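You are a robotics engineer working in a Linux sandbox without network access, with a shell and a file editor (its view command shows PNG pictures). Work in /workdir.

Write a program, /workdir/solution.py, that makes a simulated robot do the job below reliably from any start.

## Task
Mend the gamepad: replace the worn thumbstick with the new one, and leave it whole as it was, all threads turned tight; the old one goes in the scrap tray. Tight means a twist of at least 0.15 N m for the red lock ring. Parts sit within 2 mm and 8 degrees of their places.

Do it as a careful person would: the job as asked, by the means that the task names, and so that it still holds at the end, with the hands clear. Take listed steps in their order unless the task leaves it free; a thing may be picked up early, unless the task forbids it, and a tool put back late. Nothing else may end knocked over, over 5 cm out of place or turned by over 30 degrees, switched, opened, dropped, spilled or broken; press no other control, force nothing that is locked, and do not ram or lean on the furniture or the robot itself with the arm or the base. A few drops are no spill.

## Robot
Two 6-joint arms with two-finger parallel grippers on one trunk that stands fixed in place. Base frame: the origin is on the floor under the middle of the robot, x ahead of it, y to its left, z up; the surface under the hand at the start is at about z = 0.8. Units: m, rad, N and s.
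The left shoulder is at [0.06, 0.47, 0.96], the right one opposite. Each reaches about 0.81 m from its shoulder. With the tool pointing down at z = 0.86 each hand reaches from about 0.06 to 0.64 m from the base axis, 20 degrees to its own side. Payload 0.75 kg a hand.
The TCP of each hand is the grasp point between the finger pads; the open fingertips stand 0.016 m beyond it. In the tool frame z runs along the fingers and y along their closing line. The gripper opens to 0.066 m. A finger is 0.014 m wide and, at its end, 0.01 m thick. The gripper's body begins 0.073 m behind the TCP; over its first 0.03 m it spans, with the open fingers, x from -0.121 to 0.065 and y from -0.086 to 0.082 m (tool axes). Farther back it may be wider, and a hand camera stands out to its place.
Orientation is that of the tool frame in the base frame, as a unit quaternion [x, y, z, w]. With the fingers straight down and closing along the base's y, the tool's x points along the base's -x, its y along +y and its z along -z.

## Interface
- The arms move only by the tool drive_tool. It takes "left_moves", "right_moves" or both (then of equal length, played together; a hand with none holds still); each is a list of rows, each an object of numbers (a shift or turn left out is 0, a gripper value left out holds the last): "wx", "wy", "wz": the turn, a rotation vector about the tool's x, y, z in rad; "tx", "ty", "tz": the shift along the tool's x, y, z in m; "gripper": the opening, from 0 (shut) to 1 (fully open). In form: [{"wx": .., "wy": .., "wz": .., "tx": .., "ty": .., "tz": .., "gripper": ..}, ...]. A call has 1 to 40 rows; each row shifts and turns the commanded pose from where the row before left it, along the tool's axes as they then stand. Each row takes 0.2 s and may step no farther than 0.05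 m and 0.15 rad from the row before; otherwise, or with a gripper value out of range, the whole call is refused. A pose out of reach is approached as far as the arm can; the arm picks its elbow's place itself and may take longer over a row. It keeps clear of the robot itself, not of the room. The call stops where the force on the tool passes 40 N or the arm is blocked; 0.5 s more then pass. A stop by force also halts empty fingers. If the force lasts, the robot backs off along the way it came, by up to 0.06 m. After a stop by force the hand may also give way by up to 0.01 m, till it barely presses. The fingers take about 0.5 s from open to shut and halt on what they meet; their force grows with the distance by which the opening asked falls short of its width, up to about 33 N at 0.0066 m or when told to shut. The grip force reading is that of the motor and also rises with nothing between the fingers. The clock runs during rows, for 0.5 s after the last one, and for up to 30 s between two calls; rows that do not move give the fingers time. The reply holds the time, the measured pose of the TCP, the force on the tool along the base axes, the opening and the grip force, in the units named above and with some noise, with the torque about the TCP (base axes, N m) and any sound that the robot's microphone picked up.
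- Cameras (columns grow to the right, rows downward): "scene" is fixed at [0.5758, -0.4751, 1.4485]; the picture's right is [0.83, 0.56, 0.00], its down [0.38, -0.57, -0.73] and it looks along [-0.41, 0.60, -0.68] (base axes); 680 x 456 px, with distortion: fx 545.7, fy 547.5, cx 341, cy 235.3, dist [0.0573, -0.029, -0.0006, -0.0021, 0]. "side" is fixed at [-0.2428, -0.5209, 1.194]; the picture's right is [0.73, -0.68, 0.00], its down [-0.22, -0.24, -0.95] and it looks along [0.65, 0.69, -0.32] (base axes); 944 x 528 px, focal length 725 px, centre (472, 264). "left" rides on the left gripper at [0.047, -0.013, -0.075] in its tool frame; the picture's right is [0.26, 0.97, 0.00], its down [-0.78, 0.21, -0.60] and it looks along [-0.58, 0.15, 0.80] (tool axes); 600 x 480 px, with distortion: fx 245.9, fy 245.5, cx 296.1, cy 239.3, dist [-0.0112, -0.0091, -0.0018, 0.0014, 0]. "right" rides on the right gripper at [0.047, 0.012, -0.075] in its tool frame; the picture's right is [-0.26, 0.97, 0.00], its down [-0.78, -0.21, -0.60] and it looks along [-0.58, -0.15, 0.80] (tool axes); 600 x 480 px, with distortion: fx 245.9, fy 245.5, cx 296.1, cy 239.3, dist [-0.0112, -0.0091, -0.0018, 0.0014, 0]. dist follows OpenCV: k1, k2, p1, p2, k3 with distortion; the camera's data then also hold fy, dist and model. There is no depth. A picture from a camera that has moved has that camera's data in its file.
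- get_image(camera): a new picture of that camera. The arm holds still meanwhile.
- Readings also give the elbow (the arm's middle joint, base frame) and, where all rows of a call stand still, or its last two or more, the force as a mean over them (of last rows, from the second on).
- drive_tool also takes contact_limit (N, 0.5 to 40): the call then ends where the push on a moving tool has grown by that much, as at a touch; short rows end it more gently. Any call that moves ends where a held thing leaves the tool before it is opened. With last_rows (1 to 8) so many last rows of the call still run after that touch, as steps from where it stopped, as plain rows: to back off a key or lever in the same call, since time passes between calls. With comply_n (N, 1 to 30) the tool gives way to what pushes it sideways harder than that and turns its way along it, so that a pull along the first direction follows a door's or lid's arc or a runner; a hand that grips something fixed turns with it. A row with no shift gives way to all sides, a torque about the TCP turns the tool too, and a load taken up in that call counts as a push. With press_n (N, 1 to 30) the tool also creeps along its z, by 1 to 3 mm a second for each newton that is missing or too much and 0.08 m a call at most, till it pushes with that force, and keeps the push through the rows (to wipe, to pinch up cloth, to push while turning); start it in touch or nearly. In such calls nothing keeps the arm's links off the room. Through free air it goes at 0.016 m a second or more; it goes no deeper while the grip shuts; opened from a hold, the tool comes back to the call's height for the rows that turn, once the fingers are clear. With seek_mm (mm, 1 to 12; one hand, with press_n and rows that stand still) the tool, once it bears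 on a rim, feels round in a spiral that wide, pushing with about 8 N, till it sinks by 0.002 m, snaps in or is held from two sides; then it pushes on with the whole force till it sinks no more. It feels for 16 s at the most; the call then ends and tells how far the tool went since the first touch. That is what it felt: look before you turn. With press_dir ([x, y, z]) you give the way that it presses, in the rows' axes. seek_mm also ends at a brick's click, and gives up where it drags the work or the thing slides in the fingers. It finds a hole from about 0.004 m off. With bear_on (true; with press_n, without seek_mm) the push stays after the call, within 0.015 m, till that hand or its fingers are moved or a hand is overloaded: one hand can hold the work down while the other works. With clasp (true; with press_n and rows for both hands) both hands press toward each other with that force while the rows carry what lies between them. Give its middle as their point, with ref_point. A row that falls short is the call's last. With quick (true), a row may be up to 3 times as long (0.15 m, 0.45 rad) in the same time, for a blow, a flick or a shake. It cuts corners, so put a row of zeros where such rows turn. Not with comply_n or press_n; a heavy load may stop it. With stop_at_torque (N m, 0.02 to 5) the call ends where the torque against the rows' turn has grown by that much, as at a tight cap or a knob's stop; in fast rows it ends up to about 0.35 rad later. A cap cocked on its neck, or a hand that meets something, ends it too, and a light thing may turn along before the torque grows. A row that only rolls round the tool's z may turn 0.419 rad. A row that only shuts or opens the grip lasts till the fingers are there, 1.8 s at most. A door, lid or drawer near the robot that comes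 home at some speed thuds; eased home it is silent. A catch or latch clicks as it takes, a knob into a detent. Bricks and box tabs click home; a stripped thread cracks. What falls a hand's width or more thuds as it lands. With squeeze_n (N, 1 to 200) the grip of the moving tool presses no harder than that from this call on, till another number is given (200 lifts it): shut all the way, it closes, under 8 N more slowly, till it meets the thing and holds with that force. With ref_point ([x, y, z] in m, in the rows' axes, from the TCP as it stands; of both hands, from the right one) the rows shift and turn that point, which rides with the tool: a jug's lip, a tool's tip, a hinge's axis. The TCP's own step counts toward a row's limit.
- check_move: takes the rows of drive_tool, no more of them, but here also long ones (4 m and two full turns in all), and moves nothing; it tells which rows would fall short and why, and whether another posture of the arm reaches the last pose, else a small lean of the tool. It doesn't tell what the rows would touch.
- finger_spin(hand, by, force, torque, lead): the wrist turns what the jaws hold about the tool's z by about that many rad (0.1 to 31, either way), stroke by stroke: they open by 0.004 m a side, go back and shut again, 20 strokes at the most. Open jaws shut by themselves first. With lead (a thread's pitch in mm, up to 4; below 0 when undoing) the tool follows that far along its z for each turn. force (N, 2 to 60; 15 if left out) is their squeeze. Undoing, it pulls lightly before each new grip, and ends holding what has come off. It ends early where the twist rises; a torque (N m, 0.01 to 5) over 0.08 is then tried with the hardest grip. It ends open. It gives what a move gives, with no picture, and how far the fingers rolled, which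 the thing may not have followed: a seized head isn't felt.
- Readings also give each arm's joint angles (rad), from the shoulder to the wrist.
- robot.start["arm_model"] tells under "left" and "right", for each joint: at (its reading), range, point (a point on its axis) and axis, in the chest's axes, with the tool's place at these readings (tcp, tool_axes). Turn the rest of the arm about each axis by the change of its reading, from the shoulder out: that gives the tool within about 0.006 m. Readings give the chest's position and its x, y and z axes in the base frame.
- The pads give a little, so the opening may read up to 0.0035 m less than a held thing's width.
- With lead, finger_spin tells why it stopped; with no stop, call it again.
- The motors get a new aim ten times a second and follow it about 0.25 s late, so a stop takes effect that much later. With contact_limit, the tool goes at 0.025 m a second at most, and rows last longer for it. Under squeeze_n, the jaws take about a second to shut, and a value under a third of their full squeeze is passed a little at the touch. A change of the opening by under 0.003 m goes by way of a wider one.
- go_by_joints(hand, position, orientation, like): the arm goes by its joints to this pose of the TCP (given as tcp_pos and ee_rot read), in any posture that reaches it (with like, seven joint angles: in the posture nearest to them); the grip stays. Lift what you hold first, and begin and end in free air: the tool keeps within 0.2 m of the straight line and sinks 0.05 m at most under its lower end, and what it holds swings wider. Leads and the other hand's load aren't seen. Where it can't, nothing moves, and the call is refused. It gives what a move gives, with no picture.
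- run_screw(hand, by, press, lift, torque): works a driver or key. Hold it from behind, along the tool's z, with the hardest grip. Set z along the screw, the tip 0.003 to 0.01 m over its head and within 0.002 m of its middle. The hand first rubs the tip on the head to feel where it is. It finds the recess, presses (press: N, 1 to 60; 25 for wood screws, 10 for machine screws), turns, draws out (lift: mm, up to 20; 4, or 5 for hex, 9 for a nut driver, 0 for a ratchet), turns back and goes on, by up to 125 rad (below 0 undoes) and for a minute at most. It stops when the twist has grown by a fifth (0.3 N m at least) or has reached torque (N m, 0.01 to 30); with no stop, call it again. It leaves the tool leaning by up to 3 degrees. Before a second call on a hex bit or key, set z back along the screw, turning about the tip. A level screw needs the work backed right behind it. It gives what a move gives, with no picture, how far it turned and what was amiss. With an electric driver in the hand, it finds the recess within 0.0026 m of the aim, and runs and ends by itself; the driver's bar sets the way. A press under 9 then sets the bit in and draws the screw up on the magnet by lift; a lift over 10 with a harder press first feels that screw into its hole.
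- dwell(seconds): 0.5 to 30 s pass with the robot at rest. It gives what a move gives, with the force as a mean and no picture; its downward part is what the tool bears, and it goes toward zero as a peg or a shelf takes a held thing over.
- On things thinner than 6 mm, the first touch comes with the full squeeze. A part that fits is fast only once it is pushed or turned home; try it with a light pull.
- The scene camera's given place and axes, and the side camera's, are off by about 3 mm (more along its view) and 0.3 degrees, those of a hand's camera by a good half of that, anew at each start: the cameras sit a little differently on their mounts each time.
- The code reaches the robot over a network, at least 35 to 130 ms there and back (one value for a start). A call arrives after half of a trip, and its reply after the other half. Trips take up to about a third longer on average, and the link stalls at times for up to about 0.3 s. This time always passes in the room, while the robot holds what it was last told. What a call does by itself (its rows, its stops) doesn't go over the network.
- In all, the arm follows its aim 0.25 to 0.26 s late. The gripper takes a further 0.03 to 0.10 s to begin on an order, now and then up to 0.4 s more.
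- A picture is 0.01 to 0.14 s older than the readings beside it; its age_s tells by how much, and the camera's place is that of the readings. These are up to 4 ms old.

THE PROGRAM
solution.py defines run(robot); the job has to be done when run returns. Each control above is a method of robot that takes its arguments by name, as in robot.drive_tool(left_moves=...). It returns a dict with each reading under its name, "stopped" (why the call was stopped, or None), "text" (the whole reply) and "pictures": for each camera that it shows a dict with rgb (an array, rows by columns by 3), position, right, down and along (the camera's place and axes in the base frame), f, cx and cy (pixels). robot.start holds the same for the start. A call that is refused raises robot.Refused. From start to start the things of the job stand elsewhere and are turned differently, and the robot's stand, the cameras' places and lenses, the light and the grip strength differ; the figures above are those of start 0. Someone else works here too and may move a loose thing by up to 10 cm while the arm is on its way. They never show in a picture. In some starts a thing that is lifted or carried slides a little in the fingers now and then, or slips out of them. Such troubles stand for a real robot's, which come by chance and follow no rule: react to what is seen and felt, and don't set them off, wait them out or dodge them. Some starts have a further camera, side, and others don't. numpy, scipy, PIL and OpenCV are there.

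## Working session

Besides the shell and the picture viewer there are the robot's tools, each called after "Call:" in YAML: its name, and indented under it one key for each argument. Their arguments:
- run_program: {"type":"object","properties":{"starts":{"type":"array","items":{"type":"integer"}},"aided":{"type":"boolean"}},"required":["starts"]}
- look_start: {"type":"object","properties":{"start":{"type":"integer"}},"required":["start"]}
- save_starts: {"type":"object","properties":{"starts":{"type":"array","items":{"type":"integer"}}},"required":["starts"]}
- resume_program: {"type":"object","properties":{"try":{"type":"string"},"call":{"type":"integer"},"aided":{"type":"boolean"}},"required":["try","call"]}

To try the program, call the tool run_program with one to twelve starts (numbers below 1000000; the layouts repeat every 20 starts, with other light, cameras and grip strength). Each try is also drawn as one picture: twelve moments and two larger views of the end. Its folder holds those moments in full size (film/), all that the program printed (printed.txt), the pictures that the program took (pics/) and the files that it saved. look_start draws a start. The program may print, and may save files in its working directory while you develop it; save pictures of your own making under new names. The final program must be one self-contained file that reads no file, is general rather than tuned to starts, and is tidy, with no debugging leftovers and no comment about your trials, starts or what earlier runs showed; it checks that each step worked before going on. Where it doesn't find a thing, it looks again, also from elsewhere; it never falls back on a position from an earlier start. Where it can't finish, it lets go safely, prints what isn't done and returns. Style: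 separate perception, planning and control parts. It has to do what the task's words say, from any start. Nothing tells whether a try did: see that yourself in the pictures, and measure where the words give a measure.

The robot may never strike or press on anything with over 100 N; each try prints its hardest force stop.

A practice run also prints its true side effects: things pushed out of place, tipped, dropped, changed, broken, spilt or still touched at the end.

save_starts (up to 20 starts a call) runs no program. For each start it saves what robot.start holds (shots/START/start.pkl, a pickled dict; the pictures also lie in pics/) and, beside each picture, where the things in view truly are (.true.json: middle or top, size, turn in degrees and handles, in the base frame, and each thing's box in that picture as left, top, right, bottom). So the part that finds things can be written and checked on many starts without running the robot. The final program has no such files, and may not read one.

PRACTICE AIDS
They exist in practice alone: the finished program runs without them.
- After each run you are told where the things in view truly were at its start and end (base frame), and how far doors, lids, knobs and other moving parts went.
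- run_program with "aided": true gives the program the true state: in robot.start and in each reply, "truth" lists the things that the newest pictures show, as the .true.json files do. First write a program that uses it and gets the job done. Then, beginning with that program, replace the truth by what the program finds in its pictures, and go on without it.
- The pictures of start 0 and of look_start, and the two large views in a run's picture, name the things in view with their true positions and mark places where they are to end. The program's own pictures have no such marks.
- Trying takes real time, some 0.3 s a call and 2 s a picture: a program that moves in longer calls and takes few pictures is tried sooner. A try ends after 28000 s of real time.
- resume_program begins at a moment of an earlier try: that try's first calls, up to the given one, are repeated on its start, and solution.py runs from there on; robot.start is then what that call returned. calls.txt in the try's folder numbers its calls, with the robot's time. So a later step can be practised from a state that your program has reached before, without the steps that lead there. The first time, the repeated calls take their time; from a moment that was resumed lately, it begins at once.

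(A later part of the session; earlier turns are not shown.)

```bash
cd /workdir; cat src/f_job.py; cat dev/hooks.py; cat dev/build.py; cat dev/dv.py
```

```text
# ======================================================================================
# The job
# ======================================================================================

TABLE_HEIGHT = 800.0
# From where each hand surveys the table: a point, the camera's bearing and elevation, the distance.
STATIONS = {
    "left": [((0, 80, 0), 90, 70, 230), ((0, 40, 0), 180, 70, 270), ((30, 40, 0), 0, 75, 270), ((10, -30, 0), -90, 70, 190)],
    "right": [((0, -40, 0), -120, 60, 190), ((0, -150, 0), 180, 70, 270), ((0, -170, 0), -90, 75, 240), ((0, -130, 0), 0, 75, 270)]}


class Bench:
    """What is known of the things on the table, and the looking that keeps it true."""

    def __init__(self, rig):
        self.rig = rig
        self.cover, self.ring, self.worn, self.new = make_parts()
        self.pad, self.tray, self.block, self.card = make_furniture(self.cover)
        self.fixture = fixture_solids(), np.eye(4)
        self.mounted, self.loose = [self.worn, self.ring, self.cover], [self.card, self.tray, self.block, self.new]

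    def bodies(self, without=None):
        return [self.fixture] + [thing.body for thing in [self.pad] + self.loose if thing is not without and not thing.lost]

    def furnish(self, without=None):
        """Brings the room up to date. The gamepad goes in a little low, since fingers work right over it."""
        carried = [arm.thing for arm in self.rig.arms]
        bodies = [thing.body for thing in self.loose if not thing.lost and thing is not without and thing not in carried]
        self.rig.room.furnish([self.fixture, (self.pad.solids, raised(self.pad.pose, -4)), *bodies])

    def mount(self, part):
        """From now on a part counts as a piece of the gamepad."""
        self.loose.remove(part)
        self.mounted.append(part)
        self.assemble()

    def unmount(self, part):
        if part in self.mounted:
            self.mounted.remove(part)
            self.loose.append(part)
            part.pose, part.lost = self.pad.pose @ part.seat, False
            self.assemble()

    def assemble(self):
        self.pad.solids = shell_solids() + inner_solids() + [solid for part in self.mounted for solid in part.seated_solids()]

    def offset(self, part):
        """A part's distance from the axis of its seat, its height over the seat and its tilt."""
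        local = inv(self.pad.pose @ part.seat) @ part.pose
        shift = place(local, part.middle) - part.middle
        return norm(shift[:2]), shift[2], slant(local)

    def at_seat(self, part):
        aside, height, tilt = self.offset(part)
        return aside < 5 and height < 10 and tilt < 15 * DEG

    # ---- the first look round

    def locate_pad(self):
        """Finds the gamepad in a picture of the start and lays the world frame under it."""
        pictures, pad = self.rig.robot.start["pictures"], self.pad
        for name in ("scene", "side", "left", "right"):
            if name in pictures:
                view = View(pictures[name], camera_pose(pictures[name]))
                pose = search([view], pad, np.array([400, 60, TABLE_HEIGHT]), pad.cue.stances, pad.cue.span)[1]
                found = fit([view], pad.solids, pose, (10, 10, 3, 0.01, 0.01, 0.2))
                if found.quality > 0.5:
                    base = inv(frame(found.pose[:3, 3]) @ turn(Z, heading(found.pose)))
                    for arm in self.rig.arms:
                        arm.linkage.base = base
                    view.pose, pad.lost = base @ view.pose, False
                    return view
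        raise Trouble("the gamepad was not found")

    def calibrate(self, arm):
        """Looks at the gamepad from the arm's stations to learn where the arm truly is; returns the views."""
        pad, shots, sightings = self.pad, [], []
        for station in STATIONS[arm.side]:
            view, pose = self.look(arm, *station), np.eye(4)
            if len(sightings) < 2:
                pose = search([view], pad, np.zeros(3), turn(Z, np.array([-0.12, 0, 0.12])), (48, 48, 0))[1]
            found = settle_fit([view], pad.solids, pose, (15, 15, 15, 0.1, 0.1, 0.1), reach=10)
            shots.append((view, arm.q))
            if found.quality > CLEAR_FIT:
                sightings.append((arm.q, inv(found.pose) @ arm.pose))
                miss = arm.linkage.calibrate(sightings)
                trace("note", arm.side, "pad", found.quality, untwist(found.pose) * np.repeat([1, 1e3], 3), "miss", miss)
        if len(sightings) < 2:
            raise Trouble(f"the {arm.side} hand did not see the gamepad")
        for view, q in shots:
            view.pose = arm.linkage.pose(q) @ arm.mount
            view.balance()
        arm.gains = np.median([view.gains * np.ones(3) for view, q in shots], 0)
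        return [view for view, q in shots]

    def survey(self):
        first = self.locate_pad()
        first.balance()
        views = [first] + self.calibrate(self.rig.right) + self.calibrate(self.rig.left)
        self.assemble()
        for thing in self.loose:
            self.discover(views, thing, np.zeros(3), 330)
        room = self.rig.room
        room.chart(bare_table(views, room.floor), self.bodies(), room.TALL if self.card.lost else room.SHORT)
        self.furnish()

    # ---- keeping track

    def look(self, arm, point, bearing, elevation, distance):
        """A picture of a point from about the given direction."""
        self.rig.other(arm).park()
        extra = np.repeat([0, 30, 60, 100], len(tool_poses(point)))
        poses = np.tile(tool_poses(point), (4, 1, 1)) @ frame(-(distance + extra)[:, None] * UP)
        toward = place(poses, arm.mount[:3, 3]) - point
        wish = place(turn(Z, bearing * DEG) @ turn(Y, -elevation * DEG), (1, 0, 0))
        off = np.arccos(np.clip(toward @ wish / norm(toward, axis=1), -1, 1))
        arm.travel(poses[arm.choose(poses, 2 * off + extra / 60, arm.opening, 10)])
        return arm.photograph()

    def discover(self, views, thing, centre, reach):
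        pose = find(views, thing, centre, reach, self.bodies(thing))
        if pose is not None:
            thing.pose, thing.lost = pose, False
        return pose is not None

    def seek(self, thing):
        """Looks for a lost thing about its last place, then all over the table."""
        centre = thing.pose[:3, 3] * (1, 1, 0)
        arm = self.rig.left if place(inv(self.rig.left.linkage.base), centre)[1] > -20 else self.rig.right
        views = [self.look(arm, centre, bearing, 65, 140) for bearing in (90, 180, -90)]
        if not self.discover(views, thing, centre, 140):
            views += [self.look(arm, point, bearing + 45, elevation, distance - 40)
                      for arm in self.rig.arms for point, bearing, elevation, distance in STATIONS[arm.side]]
            if not self.discover(views, thing, np.zeros(3), 330):
                raise Trouble(f"the {thing.name} was not found")
        self.furnish()

    def sight(self, arm, *things):
        """Takes a picture and finds in it anew what the hand holds and the given things."""
        view = arm.photograph()
        if arm.thing:
            arm.thing.pose = arm.pose @ arm.held
            pose = refit(view, arm.thing, (3, 1, 3, 0.03, 0.12, 0.06), arm.pose @ frame(FINGERTIP), self.bodies(arm.thing))
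            if pose is None:
                raise Trouble(f"the {arm.thing.name} is not seen between the fingers")
            arm.thing.pose, arm.held = pose, inv(arm.pose) @ pose
        for thing in things:
            spread = (3, 3, 2, 0.02, 0.02, 0.06) if thing in (self.pad, self.tray) else (3, 3, 2, 0.04, 0.04, 0.15)
            pose = refit(view, thing, spread, frame(place(thing.pose, thing.middle)), self.bodies(thing))
            if pose is None:
                thing.lost = thing is not self.pad
                raise Trouble(f"the {thing.name} is not where it was")
            thing.pose = pose
        return view


# How a part is brought down: the heights over its place at which it is lined up, the one at which it rests.
Descent = namedtuple("Descent", "stops rest")
STROKE = 4.4              # one turn of the wrist on the ring
TIGHT = 0.27              # N m, with a margin over what is asked


class Job:
    def __init__(self, robot):
        self.rig = Rig(robot)
        self.bench = bench = Bench(self.rig)
        self.pad, self.cover, self.ring, self.worn, self.new = bench.pad, bench.cover, bench.ring, bench.worn, bench.new
        self.grips = {self.cover: upright_grips([np.pi / 2, -np.pi / 2], 2 * COVER_RADIUS),
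                      self.ring: upright_grips(circle(12), 2 * RING_RADIUS),
                      self.worn: stick_grips(False), self.new: stick_grips(False)}
        self.descents = {self.cover: Descent((27, 11), 1.0), self.ring: Descent((22, 7), 3.5), self.new: Descent((15,), 4.5)}

    @property
    def worker(self):
        """The arm that stands best over the gamepad."""
        return min(self.rig.arms, key=lambda arm: norm(place(arm.linkage.base, arm.linkage.root[:3, 3])[:2]))

    # ---- picking and placing

    def plan(self, thing, grips, places, costs, arms):
        """The arm and the grip that best suit both where a thing is and the places it may go to."""
        self.bench.furnish(thing)
        puts = places[:, None] @ grips.poses
        options = np.stack([np.broadcast_to(thing.pose @ grips.poses, puts.shape), puts], 2).reshape(-1, 2, 4, 4)
        costs = (grips.costs + (costs * np.ones(len(places)))[:, None]).ravel()
        cost, number, arm = min(((*arm.cheapest(options, costs, grips.width + 13), arm) for arm in arms), key=lambda item: item[0])
        self.bench.furnish()
        if number is None:
            raise Trouble(f"no hand can take hold of the {thing.name}")
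        trace("note", "plan", thing.name, arm.side, cost, options[number, 0], options[number, 1])
        return arm, grips.poses[number % len(grips.poses)]

    def take_hold(self, arm, thing, grip, width):
        """Brings the open fingers down about a thing, looking twice on the way, and shuts them."""
        watched = (self.pad, thing) if self.bench.at_seat(thing) else (thing,)
        arm.set_opening(FULL_OPENING)
        arm.travel(arm.above(thing.pose @ grip, 35))
        self.bench.sight(arm, *watched)
        arm.settle(raised(thing.pose @ grip, 25), 1.5)
        self.bench.sight(arm, *watched)
        arm.set_opening(width + 13)
        self.close_on(arm, thing.pose @ grip, width)

    def close_on(self, arm, pose, width):
        arm.settle(raised(pose, 12), 1.0)
        arm.line(pose, pace=4)
        if arm.miss(pose) > 4:
            raise Trouble("something is in the way of the fingers")
        if arm.miss(pose) > 0.8:
            arm.settle(pose, 0.8, 2)
        arm.grip(width)

    def pick(self, arm, thing, grip, width):
        """Takes a thing and lifts it, making sure that the gamepad does not come along."""
        self.take_hold(arm, thing, grip, width)
        start, seated = arm.pose, self.bench.at_seat(thing)
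        arm.thing, arm.held = thing, inv(grip)
        self.bench.furnish()
        if seated:
            arm.line(raised(start, 8), force=2, pace=2)
            self.bench.sight(arm, self.pad)
            trace("truth", thing.name)
            if self.pad.pose[2, 3] > 3 or self.bench.offset(thing)[1] < 4.5:
                arm.line(start, force=0, pace=2)
                thing.pose, self.pad.pose = arm.pose @ arm.held, raised(self.pad.pose, -self.pad.pose[2, 3])
                arm.release()
                raise Trouble(f"the {thing.name} did not come free")
            centred = thing.pose.copy()
            centred[:2, 3] = (self.pad.pose @ thing.seat)[:2, 3]
            arm.settle(centred @ inv(arm.held), 0.7, 2)
            start = centred @ inv(arm.held)
        arm.line(raised(start, 20), pace=3)
        arm.rise()

    def fetch(self, thing, places, costs):
        """The arm that holds a thing, after picking it up if need be."""
        arm = next((arm for arm in self.rig.arms if arm.thing is thing), None)
        if arm is None:
            grips = self.grips[thing]
            arm, grip = self.plan(thing, grips, places, costs, self.rig.arms)
            self.rig.other(arm).park()
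            self.pick(arm, thing, grip, grips.width)
        return arm

    def put(self, arm, base, places, costs, descent, within=0.5):
        """Sets the held thing down at the best of some places, given on a base or else on the table."""
        thing, watched = arm.thing, [base] if base else []

        def goal(local, height):
            return raised((base.pose if base else np.eye(4)) @ local, height) @ inv(arm.held)

        self.bench.sight(arm)
        local = places[arm.choose(goal(places, descent.rest), costs, arm.opening + 13, -2)]
        arm.travel(arm.above(goal(local, 0)))
        self.bench.sight(arm, *watched)
        for height in descent.stops:
            for _ in range(4):
                arm.settle(goal(local, height), within, pace=3 if height < descent.stops[0] else 10)
                self.bench.sight(arm, *watched)
                if arm.miss(goal(local, height)) < 1.3 * within:
                    break
        trace("truth", thing.name)
        arm.line(goal(local, descent.rest), force=-2, pace=2)
        thing.pose = arm.pose @ arm.held
        arm.release()
        arm.line(raised(arm.pose, 25), pace=6)
        self.bench.furnish()
        trace("truth", thing.name)

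    def set_aside(self, thing):
        """Lays a thing on a free part of the table."""
        self.bench.furnish(thing)
        places, costs = self.rig.room.free_places(thing)
        arm = self.fetch(thing, places[np.argsort(costs)[:1500]], np.sort(costs)[:1500])
        self.put(arm, None, places, costs, Descent((8,), -0.5), 1.5)
        self.bench.sight(arm, thing)
        arm.rise()

    def is_aside(self, thing):
        on_table = place(thing.pose, thing.points)[:, 2].min() < 8
        return on_table and all(arm.thing is not thing for arm in self.rig.arms)

    def set_in(self, part, spins, costs=0.0):
        """Brings a part to its seat and lets it rest there."""
        places = part.seat @ turn(Z, spins)
        arm = self.fetch(part, raised(self.pad.pose @ places, self.descents[part].rest), costs)
        self.put(arm, self.pad, places, costs, self.descents[part])
        self.bench.sight(arm, self.pad, part)
        trace("note", "offset", *self.bench.offset(part))
        arm.rise()
        if not self.bench.at_seat(part):
            raise Trouble(f"the {part.name} missed its seat")

    def push_home(self, part, point, spins, force):
        """Presses a part into its seat with the shut fingers; tells whether it clicked."""
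        arm = self.worker
        self.rig.other(arm).park()
        poses = turn(Z, heading(self.pad.pose) + spins) @ DOWN @ frame(-FINGERTIP)
        pose = poses[arm.choose(frame(place(part.pose, point) + 25 * UP) @ poses, 0.0, 0)]
        arm.set_opening(FULL_OPENING)
        arm.travel(arm.above(frame(place(part.pose, point)) @ pose, 20))
        self.bench.sight(arm, self.pad, part)
        arm.set_opening(0)
        arm.press(frame(place(part.pose, point)) @ pose, force)
        clicked = bool(self.rig.heard)
        part.pose = raised(part.pose, place(arm.pose, FINGERTIP)[2] - place(part.pose, point)[2])
        trace("note", "pressed", *self.bench.offset(part))
        arm.line(raised(arm.pose, 20))
        arm.set_opening(FULL_OPENING)
        self.bench.sight(arm, self.pad, part)
        trace("note", "offset", *self.bench.offset(part))
        trace("truth", part.name)
        arm.rise()
        return clicked

    # ---- the ring and the worn stick

    def turn_ring(self, angle, torque=None):
        """One stroke of the wrist on the ring. Returns the twist if it came up against the torque."""
        arm, felt = self.worker, None
        self.rig.other(arm).park()

        def grip():
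            aside, height, _ = self.bench.offset(self.ring)
            pose = frame(place(self.pad.pose, (*WELL, RING_SEAT + max(height, 0) + TIP_HEIGHT + FINGERTIP[2]))) @ DOWN
            return pose @ turn(Z, -angle / 2 - arm.linkage.sense * arm.linkage.solve(pose)[5])

        arm.set_opening(2 * RING_RADIUS + 12)
        if norm(arm.pose[:3, 3] - grip()[:3, 3]) < 25:
            arm.roll(-angle / 2 - arm.linkage.sense * arm.q[5])
        else:
            arm.travel(arm.above(grip()))
            self.bench.sight(arm, self.pad, self.ring)
        arm.settle(raised(grip(), 14), 1.5)
        self.bench.sight(arm, self.pad, self.ring)
        trace("note", "offset", *self.bench.offset(self.ring))
        self.close_on(arm, grip(), 2 * RING_RADIUS)
        try:
            arm.roll(angle, force=-3 * np.sign(angle), **({"stop_at_torque": torque} if torque else {}))
        except Stopped as reason:
            if "torque" not in str(reason):
                raise
            felt = arm.wring(TIGHT)
        arm.release()
        arm.line(raised(arm.pose, 14))
        trace("truth", self.ring.name)
        return felt

    def hold_down(self, arm):
        """Leans on the gamepad's shell with the shut fingers, on the arm's own side and well clear of the keys."""
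        point = np.array([-13, 54 if arm is self.rig.left else -52, PAD_TOP])
        stances = tool_poses((0, 0, 0), (40, 50)) @ frame(-FINGERTIP)
        stances = frame(-place(stances, hand_points(0))[..., 2].min(-1)[:, None] * UP) @ stances
        poses = frame(place(self.pad.pose, point)) @ stances
        away = norm(place(backed(poses, 100), FINGERTIP)[:, :2] - WELL, axis=1)
        stance = stances[arm.choose(poses, -away / 30, 0)]
        self.rig.other(arm).park()
        arm.set_opening(FULL_OPENING)
        arm.travel(arm.above(frame(place(self.pad.pose, point)) @ stance))
        self.bench.sight(arm, self.pad)
        arm.set_opening(0)
        arm.press(frame(place(self.pad.pose, point)) @ stance, 16)

    # ---- the steps

    def remove_cover(self):
        self.bench.unmount(self.cover)
        if not self.is_aside(self.cover):
            self.set_aside(self.cover)

    def remove_ring(self):
        strokes = 4 if self.ring in self.bench.mounted else 1
        self.bench.unmount(self.ring)
        if self.bench.at_seat(self.ring) and not self.worker.thing:
            for _ in range(strokes):
                self.turn_ring(-STROKE)
            self.worker.rise()
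        if not self.is_aside(self.ring):
            self.set_aside(self.ring)

    def pull_stick(self):
        worn, grips = self.worn, stick_grips(True)
        self.bench.unmount(worn)
        if self.bench.at_seat(worn) and all(arm.thing is None for arm in self.rig.arms):
            places, costs = tray_places(worn)
            places = self.bench.tray.pose @ places
            puller = self.plan(worn, grips, places, costs, self.rig.arms)[0]
            holder = self.rig.other(puller)
            self.hold_down(holder)
            self.pick(puller, worn, self.plan(worn, grips, places, costs, [puller])[1], grips.width)
            holder.line(raised(holder.pose, 10), pace=4)
            holder.line(backed(holder.pose, 60))
            holder.park()

    def scrap_stick(self):
        worn, tray = self.worn, self.bench.tray
        self.pull_stick()
        places, costs = tray_places(worn)
        arm = self.fetch(worn, tray.pose @ places, costs)
        self.put(arm, tray, places, costs, Descent((10,), 0.0), 2.5)
        arm.rise()
        arm.set_opening(FULL_OPENING)
        view = self.bench.sight(arm, tray)
        self.bench.loose.remove(worn)

    def plug_stick(self):
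        new, spins = self.new, circle(4)
        costs = np.zeros(4)
        if self.bench.at_seat(new) and all(arm.thing is None for arm in self.rig.arms):
            costs[abs(wrapped(spins - heading(inv(self.pad.pose) @ new.pose), np.pi)) < np.pi / 4] = np.inf
        self.set_in(new, spins, costs)
        self.push_home(new, STICK_HEIGHT * UP, circle(12), 16)
        if self.bench.offset(new)[1] > 2:
            raise Trouble("the new thumbstick did not go in")
        self.bench.mount(new)

    def screw_ring(self):
        ring = self.ring
        self.set_in(ring, circle(12))
        for _ in range(8):
            felt = self.turn_ring(STROKE, 0.12)
            if felt is not None and felt > TIGHT:
                break
        self.bench.sight(self.worker, self.pad, ring)
        self.worker.rise()
        trace("note", "offset", *self.bench.offset(ring))
        self.bench.mount(ring)

    def close_cover(self):
        cover = self.cover
        self.set_in(cover, np.zeros(1))
        self.push_home(cover, np.array([0, 2, COVER_HEIGHT]), np.array([np.pi / 2, -np.pi / 2]), 24)
        self.bench.mount(cover)

    # ---- the whole

    def recover(self):
        """After trouble: frees the hands that carry nothing, lifts them, and finds what is lost."""
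        for arm in self.rig.arms:
            thing = arm.thing
            if thing and arm.opening < self.grips[thing].width - 6:
                thing.pose, thing.lost, arm.thing = arm.pose @ arm.held, True, None
            if not arm.thing and arm.opening > 5:
                arm.release()
            arm.rise()
        for thing in (self.bench.tray, self.cover, self.ring, self.worn, self.new):
            if thing.lost and thing in self.bench.loose:
                self.bench.seek(thing)

    def attempt(self, step, tries=6):
        for number in range(tries):
            try:
                if number:
                    self.recover()
                return step()
            except Trouble as trouble:
                print(f"{step.__name__.replace('_', ' ')}: {trouble}")
                trace("note", "TROUBLE", trouble)
        raise Trouble("too many tries")

    def run(self):
        self.bench.survey()
        for step in (self.remove_cover, self.remove_ring, self.scrap_stick, self.plug_stick, self.screw_ring, self.close_cover):
            trace("stage", step.__name__)
            self.attempt(step, 3)
        trace("stage", "end")
        for arm in self.rig.arms:
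            arm.park()


def run(robot):
    job = Job(robot)
    trace("job", job)
    job.run()
# ---- development hooks (not part of the final program)
import pickle as _pk, time as _tm, traceback as _tb, os as _os, glob as _gl
REPLAY=None; UPTO=0; OFFLINE=False; STOP=None
#OPTIONS
np.set_printoptions(precision=1, suppress=True, linewidth=200)
_run=run
def _pack(r):
    r=dict(r)
    if r.get('pictures'): r['pictures']={k:dict(p,rgb=cv2.imencode('.png',p['rgb'])[1]) for k,p in r['pictures'].items()}
    return r
def _unpack(r):
    r=dict(r)
    if r.get('pictures'): r['pictures']={k:dict(p,rgb=cv2.imdecode(p['rgb'],1)) for k,p in r['pictures'].items()}
    return r
class EndOfLog(BaseException): pass
class Logged:
    def __init__(s,robot,old=None,upto=0):
        s.robot=robot; s.old=old; s.upto=upto; s.n=0; s.truth={}; s.warned=False
        s.Refused=robot.Refused if robot else type('Refused',(Exception,),{})
        s.start=_unpack(old[0][2]) if old else robot.start
        s.log=[('start',{},_pack(s.start))]; s.note(s.start)
    def note(s,r):
        for t in r.get('truth') or []: s.truth[t['name']]=t
        if 'left_tcp_pos' in r: s.last=r
    def __getattr__(s,name):
        def call(**kw):
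            s.n+=1
            if s.old and s.n<=s.upto:
                if s.n>=len(s.old): raise EndOfLog()
                nm,okw,r=s.old[s.n]
                if nm!=name or (okw!=kw and not s.warned and not _same(okw,kw)):
                    s.warned=True; _say('REPLAY DIFFERS at',s.n,nm,name)
                    if nm!=name: raise EndOfLog()
                r=_unpack(r)
            elif s.robot is None: raise EndOfLog()
            else: r=getattr(s.robot,name)(**kw)
            s.log.append((name,kw,_pack(r))); s.note(r)
            if r.get('heard'): _say('HEARD',r['heard'])
            return r
        return call
def _same(a,b):
    if isinstance(a,dict): return a.keys()==b.keys() and all(_same(a[k],b[k]) for k in a)
    if isinstance(a,list): return len(a)==len(b) and all(_same(x,y) for x,y in zip(a,b))
    return abs(a-b)<2e-5 if isinstance(a,float) else a==b
_L=None; _J=None; _OUT=None; _VIEWS=[]; _HOOK=None
def _fmt(x):
    if isinstance(x,(float,np.floating)): return f'{x:.2f}'
    if isinstance(x,np.ndarray) and x.shape==(4,4): return f'{x[:3,3]} h{heading(x)/DEG:.1f} s{slant(x)/DEG:.1f}'
    return str(x)
def _say(*a):
    print(_L.n,*map(_fmt,a),file=_OUT,flush=True)
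def trace(kind,*a):
    global _J
    if _HOOK: _HOOK(kind,*a)
    if kind=='job': _J=a[0]
    elif kind=='view': a[0].n=_L.n; a[0].side=a[1].side; a[0].opening=a[1].opening; _VIEWS.append(a[0]) if OFFLINE else None; _say(' pic',a[1].side)
    elif kind=='move':
        arm,force,stopped=a; P=arm.pose; G=arm.linkage.pose(arm.goal); r=_L.last
        _say('  ',arm.side[0],P[:3,3],f'h{wrapped(heading(P)-np.pi)/DEG:.0f} l{lean_of(P)/DEG:.0f}','err',P[:3,3]-G[:3,3],'' if force is None else f'push{force:.0f}','F',np.array(r[arm.side+'_ft_force']),f'op{arm.opening:.1f}',stopped or '')
    elif kind=='truth':
        t=_L.truth.get({'cover':'black oval cover','lock ring':'red lock ring','gamepad':'white gamepad'}.get(a[0],a[0])); c=_L.start.get('truth') and [x for x in _L.start['truth'] if x['name']=='black oval cover']
        if t and c: _say('TRUTH',a[0],(np.array(t['centre'])-np.r_[c[0]['centre'][:2],.8])*1e3,t['yaw']+90,t['tilt'])
    elif kind=='stage':
        _say('=====',*a)
        if STOP and a[0]==STOP: raise EndOfLog()
    else: _say(*a)
def run(robot):
    global _L,_OUT
    old=_pk.load(open(_gl.glob(f'/workdir/runs/{REPLAY}*/log.pkl')[0] if not REPLAY.endswith('.pkl') else REPLAY,'rb')) if REPLAY else None
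    _L=Logged(robot,old,UPTO); _OUT=None if OFFLINE else open('trace.txt','w'); t0=_tm.time(); c0=_tm.process_time()
    try: _run(_L)
    except EndOfLog: pass
    except Exception:
        _tb.print_exc(); _tb.print_exc(file=_OUT) if _OUT else None
    if not OFFLINE:
        _pk.dump(_L.log,open('log.pkl','wb')); print('calls',_L.n,'pics',sum(l[0]=='get_image' for l in _L.log),'real',round(_tm.time()-t0),'cpu',round(_tm.process_time()-c0),'sim',_L.last['t'])
import glob,re,sys,os
def source():
    return '\n\n'.join(open(f).read().strip()+'\n' for f in sorted(glob.glob('/workdir/src/[a-g]_*.py')))
def final():
    return ''.join(l for l in source().splitlines(True) if not re.match(r'\s*trace\(',l))
if __name__=='__main__':
    mode=sys.argv[1] if len(sys.argv)>1 else 'dev'
    open('/workdir/dev/prog.py','w').write(source()+'\n\ndef trace(*a,**k): pass\n')
    if mode=='final': open('/workdir/solution.py','w').write(final())
    if mode=='dev': open('/workdir/solution.py','w').write(source()+'\n\n'+open('/workdir/dev/hooks.py').read().replace('#OPTIONS',' ; '.join(sys.argv[2:])))
    if mode=='exp': open('/workdir/solution.py','w').write(source()+'\n\n'+open(sys.argv[2]).read()+'\n\n'+open('/workdir/dev/hooks.py').read().replace('#OPTIONS',' ; '.join(sys.argv[3:])))
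import sys,pickle,glob,json,time
sys.path.insert(0,'/workdir/dev')
import prog
from prog import *
from vis import tile,save,truth
np.set_printoptions(precision=2, suppress=True, linewidth=190)
def start(i): return pickle.load(open(f'/workdir/shots/{i}/start.pkl','rb'))
def campose(p): return from_axes(p['position'],[p['right'],p['down'],p['along']])
def draw(view,solids,pose,others=(),sc=3,pad=20,gamma=.7,ground=WOOD):
    E=outline(view,solids,pose,others,ground)
    if len(E.points)<3: return view.rgb
    t,q=match(view,E,2); good=(norm(t-E.pixels,axis=1)<1)&(q>.5)
    lo=np.maximum(E.pixels.min(0).astype(int)-pad,0); hi=E.pixels.max(0).astype(int)+pad
    im=view.rgb[lo[1]:hi[1],lo[0]:hi[0]]; im=(255*(im/255.)**gamma).astype(np.uint8); im=cv2.resize(im,None,fx=sc,fy=sc,interpolation=cv2.INTER_CUBIC)
    for u,g in zip(E.pixels,good): cv2.circle(im,tuple(((u-lo+.5)*sc*8-4).astype(int)),8,(0,255,0) if g else (255,0,0),-1,cv2.LINE_AA,3)
    return im
def replay(run,upto=10**9,stop=None,hook=None,quiet=True,src=None):
    """re-runs the current source on a logged try; returns its globals"""
    import build,io,contextlib
    g={'__name__':'sol'}
    code=(src or build.source())+'\n\n'+open('/workdir/dev/hooks.py').read().replace('#OPTIONS',f'REPLAY={run!r}; UPTO={upto}; OFFLINE=True; STOP={stop!r}')
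    exec(compile(code,'sol','exec'),g); g['_HOOK']=hook
    buf=io.StringIO()
    with contextlib.redirect_stdout(buf if quiet else sys.stdout): g['run'](None)
    g['out']=buf.getvalue(); return g
```

View /workdir/start0/pics/000_scene.png

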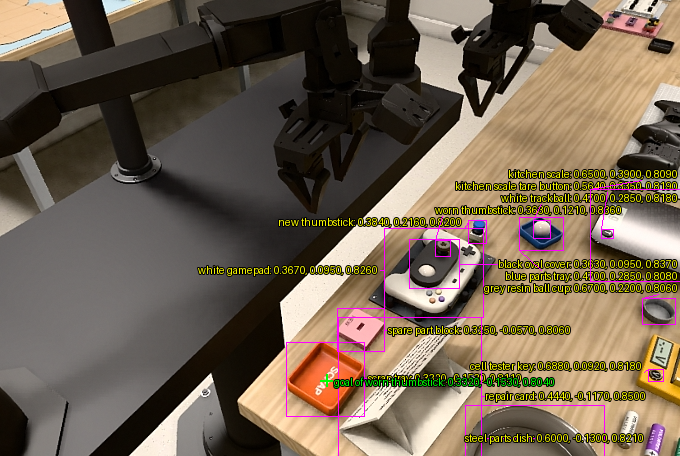

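```bash
cd /workdir; ls runs | tail -30; ls dev; ls runs/026_start14; cat runs/026_start14/trace.txt | cut -c1-170 | sed -n 1,200p | grep -v '^[0-9]*    [lr] ' | head -80
```

```text
018_start0
019_start0
020_start0
021_start0
021_start3
022_start0
023_start12
023_start3
024_start15
024_start16
024_start2
024_start9
025_start1
025_start17
025_start19
025_start8
026_start0
026_start14
026_start17
026_start8
027_start0
027_start1
028_start1
028_start4
029_start4
030_start1
030_start4
030_start6
031_start4
031_start6
__pycache__
ba.py
build.py
cam.py
ctl0.py
ctl1.py
dv.py
exp1.py
exp2.py
exp3.py
exp4.py
exp5.py
fingermodel.py
hooks.py
inner.pkl
kin.py
models.py
mont.py
padba.pkl
padmodel.py
plan0.py
prog.py
survey.pkl
t1.py
t10.py
t11.py
t12.py
t13.py
t14.py
t15.py
t2.py
t3.py
t4.py
t5.py
t6.py
t7.py
t8.py
t9.py
u1.py
u2.py
u3.py
u4.py
u5.py
u6.py
u7.py
u8.py
v1.py
v2.py
v3.py
v4.py
v5.py
v6.py
v7.py
vis.py
vis_old.py
w1.py
w2.py
w3.py
w4.py
w5.py
w6.py
w7.py
w8.py
calls.txt
film
film.png
log.pkl
pics
printed.txt
solution.py
trace.txt
3  pic right
3 right pad 0.87 [ -9.    4.2   6.3  36.3  24.6 -49.2] miss 0.08
5  pic right
5 right pad 0.99 [-3.4  2.   1.3  7.3 -1.1  3.3] miss 0.19
7  pic right
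7 right pad 1.00 [ 0.5  1.1  4.8 30.7  3.6  2.2] miss 1.67
9  pic right
9 right pad 0.97 [ 0.3  0.1 -1.5 -0.7  3.3 -3.2] miss 2.42
12  pic left
12 left pad 0.89 [-16.8 -20.8  16.2 -73.1  15.6 -30.7] miss 0.06
14  pic left
14 left pad 0.91 [ 0.  -2.8  1.7 -3.6  1.3 -0.3] miss 0.40
16  pic left
16 left pad 0.79 [ 1.2 -2.7  1.7 -8.3 -8.7  2.2] miss 0.60
18  pic left
18 left pad 0.89 [ 0.3  0.3 -0.5 -2.5  3.3 -1. ] miss 0.63
18 find repair card 0.51 0.48 [349.  467.    0.1] h79.7 s0.0
18 find repair card 0.43 0.10 [-97.8 167.1  -0. ] h-8.9 s0.0
18 find repair card 0.41 0.08 [-99.1  21.9   0. ] h40.4 s0.0
18 find scrap tray 0.70 0.80 [ -29.6 -249.3   -0.5] h-0.2 s0.0
18 find block 0.57 0.69 [ -38.5 -151.9   -0.1] h-0.1 s0.0
18 find new thumbstick 0.63 0.74 [ -95.6 -115.6   -0.4] h32.7 s0.2
18 ===== remove_cover
18 plan cover left 1.21 [ 0.   3.5 49.9] h-90.0 s180.0 [126.   45.5  18.8] h-90.0 s180.0
21  pic left
21   fit gamepad 0.85 433 [-1.1 -0.1  0.1] h0.0 s0.2 [-1.1 -0.1  0.1 -0.2  0.1  0. ]
21   fit cover 0.67 366 [-1.1 -0.1 31. ] h-0.1 s1.3 [-1.1 -0.1 -0.1  0.5  1.2 -0.1]
24  pic left
24   fit gamepad 0.91 388 [-1.1 -0.2  0.1] h-0.0 s0.2 [ 0.  -0.1 -0.  -0.  -0.1 -0. ]
24   fit cover 0.68 368 [-1.1 -0.1 31.3] h-0.2 s0.7 [ 0.  -0.1  0.3 -0.6 -0.5 -0. ]
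32 HEARD pop
33  pic left
33   fit cover 0.66 348 [-0.8 -1.1 39.9] h0.8 s0.6 [ 0.1  1.2  1.1 -0.3 -0.8  0.2]
33   fit gamepad 0.86 372 [-1.1 -0.   0.1] h0.4 s0.2 [-0.1  0.1 -0.  -0.   0.   0.4]
33 TRUTH cover [ 0. -1. 45.] 1.00 0
38  pic left
38   fit cover 0.78 375 [-0.8  0.2 58.5] h0.4 s0.5 [ 0.   0.   0.  -0.1  0.  -0. ]
40  pic left
40   fit cover 0.95 447 [123.9  27.8  47.3] h0.3 s0.6 [-0.  -0.  -0.1  0.1  0.4 -0. ]
42  pic left
42   fit cover 0.66 446 [126.6  28.9   7.2] h-0.1 s0.5 [ 0.  -0.   0.1 -0.1 -0.3  0.1]
42 TRUTH cover [128.  28.  14.] 0.00 0
45 TRUTH cover [128.  28.   6.] 0.00 0
46  pic left
46   fit cover 0.68 409 [126.3  29.5  -0.5] h0.1 s0.8 [-0.1 -1.  -0.2 -0.4  0.6 -0.2]
47 ===== remove_ring
51  pic left
51   fit gamepad 0.84 573 [-0.9 -0.8 -0.7] h0.5 s0.2 [ 0.3 -0.8 -0.8  0.   0.1  0.1]
51   fit lock ring 0.87 139 [-1.2 25.1 29.9] h0.2 s0.9 [ 0.1 -0.9 -1.5  1.  -0.4 -0.1]
54  pic left
54   fit gamepad 0.85 584 [-0.7 -1.1  0. ] h0.4 s0.2 [ 0.2 -0.3  0.8 -0.  -0.1 -0. ]
54   fit lock ring 0.84 147 [-1.  24.9 30.6] h3.6 s0.2 [ 0.2 -0.3  0.7 -0.7  0.2  3.4]
54 offset 0.29 -0.79 0.01
63 TRUTH lock ring [ 0. 25. 36.] 252.00 0
67  pic left
67   fit gamepad 0.87 570 [-0.  -1.8 -0. ] h0.3 s0.3 [ 0.6 -0.7 -0.1 -0.   0.  -0.1]
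67   fit lock ring 0.83 153 [-0.3 24.3 31.6] h6.4 s0.2 [ 0.7 -0.7  1.1  0.1 -0.   2.8]
67 offset 0.25 0.34 0.01
75 TRUTH lock ring [ 1. 25. 38.] 144.00 0
80  pic left
80   fit gamepad 0.86 558 [ 0.4 -1.9  0.1] h-0.3 s0.2 [ 0.4 -0.1  0.1  0.  -0.  -0.6]
80   fit lock ring 0.80 152 [ 0.3 24.1 32.7] h7.1 s0.4 [ 0.6 -0.2  1.1  0.2  0.3  0.7]
80 offset 0.29 1.36 0.01
86 TRUTH lock ring [ 1. 25. 38.] 36.00 0
92  pic left
92   fit gamepad 0.87 558 [ 0.1 -2.3  0.1] h-0.6 s0.3 [-0.3 -0.4  0.  -0.   0.  -0.3]
92   fit lock ring 0.79 151 [ 0.3 23.7 33.7] h5.5 s0.5 [-0.1 -0.4  1.   0.1  0.1 -1.6]
92 offset 0.25 2.29 0.01
100 TRUTH lock ring [ 4. 25. 40.] -75.00 5
101 plan lock ring left 1.17 [ 0.  27.1 52.5] h-84.5 s179.5 [117.5 138.   18.8] h180.0 s180.0
104  pic left
104   fit gamepad 0.94 543 [-0.7 -0.9  0. ] h-1.4 s0.1 [-0.8  1.4 -0.1  0.2 -0.2 -0.7]
104   fit lock ring 0.93 140 [ 2.8 25.3 34.8] h6.0 s3.7 [ 2.7  1.4  1.1 -1.2  3.3  0.6]
107  pic left
107   fit gamepad 0.92 542 [-0.9 -0.8  0.1] h-1.4 s0.1 [-0.2  0.1  0.1 -0.  -0.  -0. ]
107   fit lock ring 0.92 151 [ 2.6 25.4 34.8] h6.0 s3.6 [-0.3  0.1  0.   0.5 -0.  -0.1]
115  pic left
115   fit lock ring 0.86 154 [-1.9 25.1 44.4] h6.0 s1.3 [ 0.2  1.6  3.1 -0.2 -3.   0. ]
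115   fit gamepad 0.91 480 [-1.1 -0.3  0.3] h-1.4 s0.2 [-0.2  0.5  0.2 -0.1  0.2 -0. ]
115 TRUTH lock ring [-1. 25. 49.] -72.00 2
```

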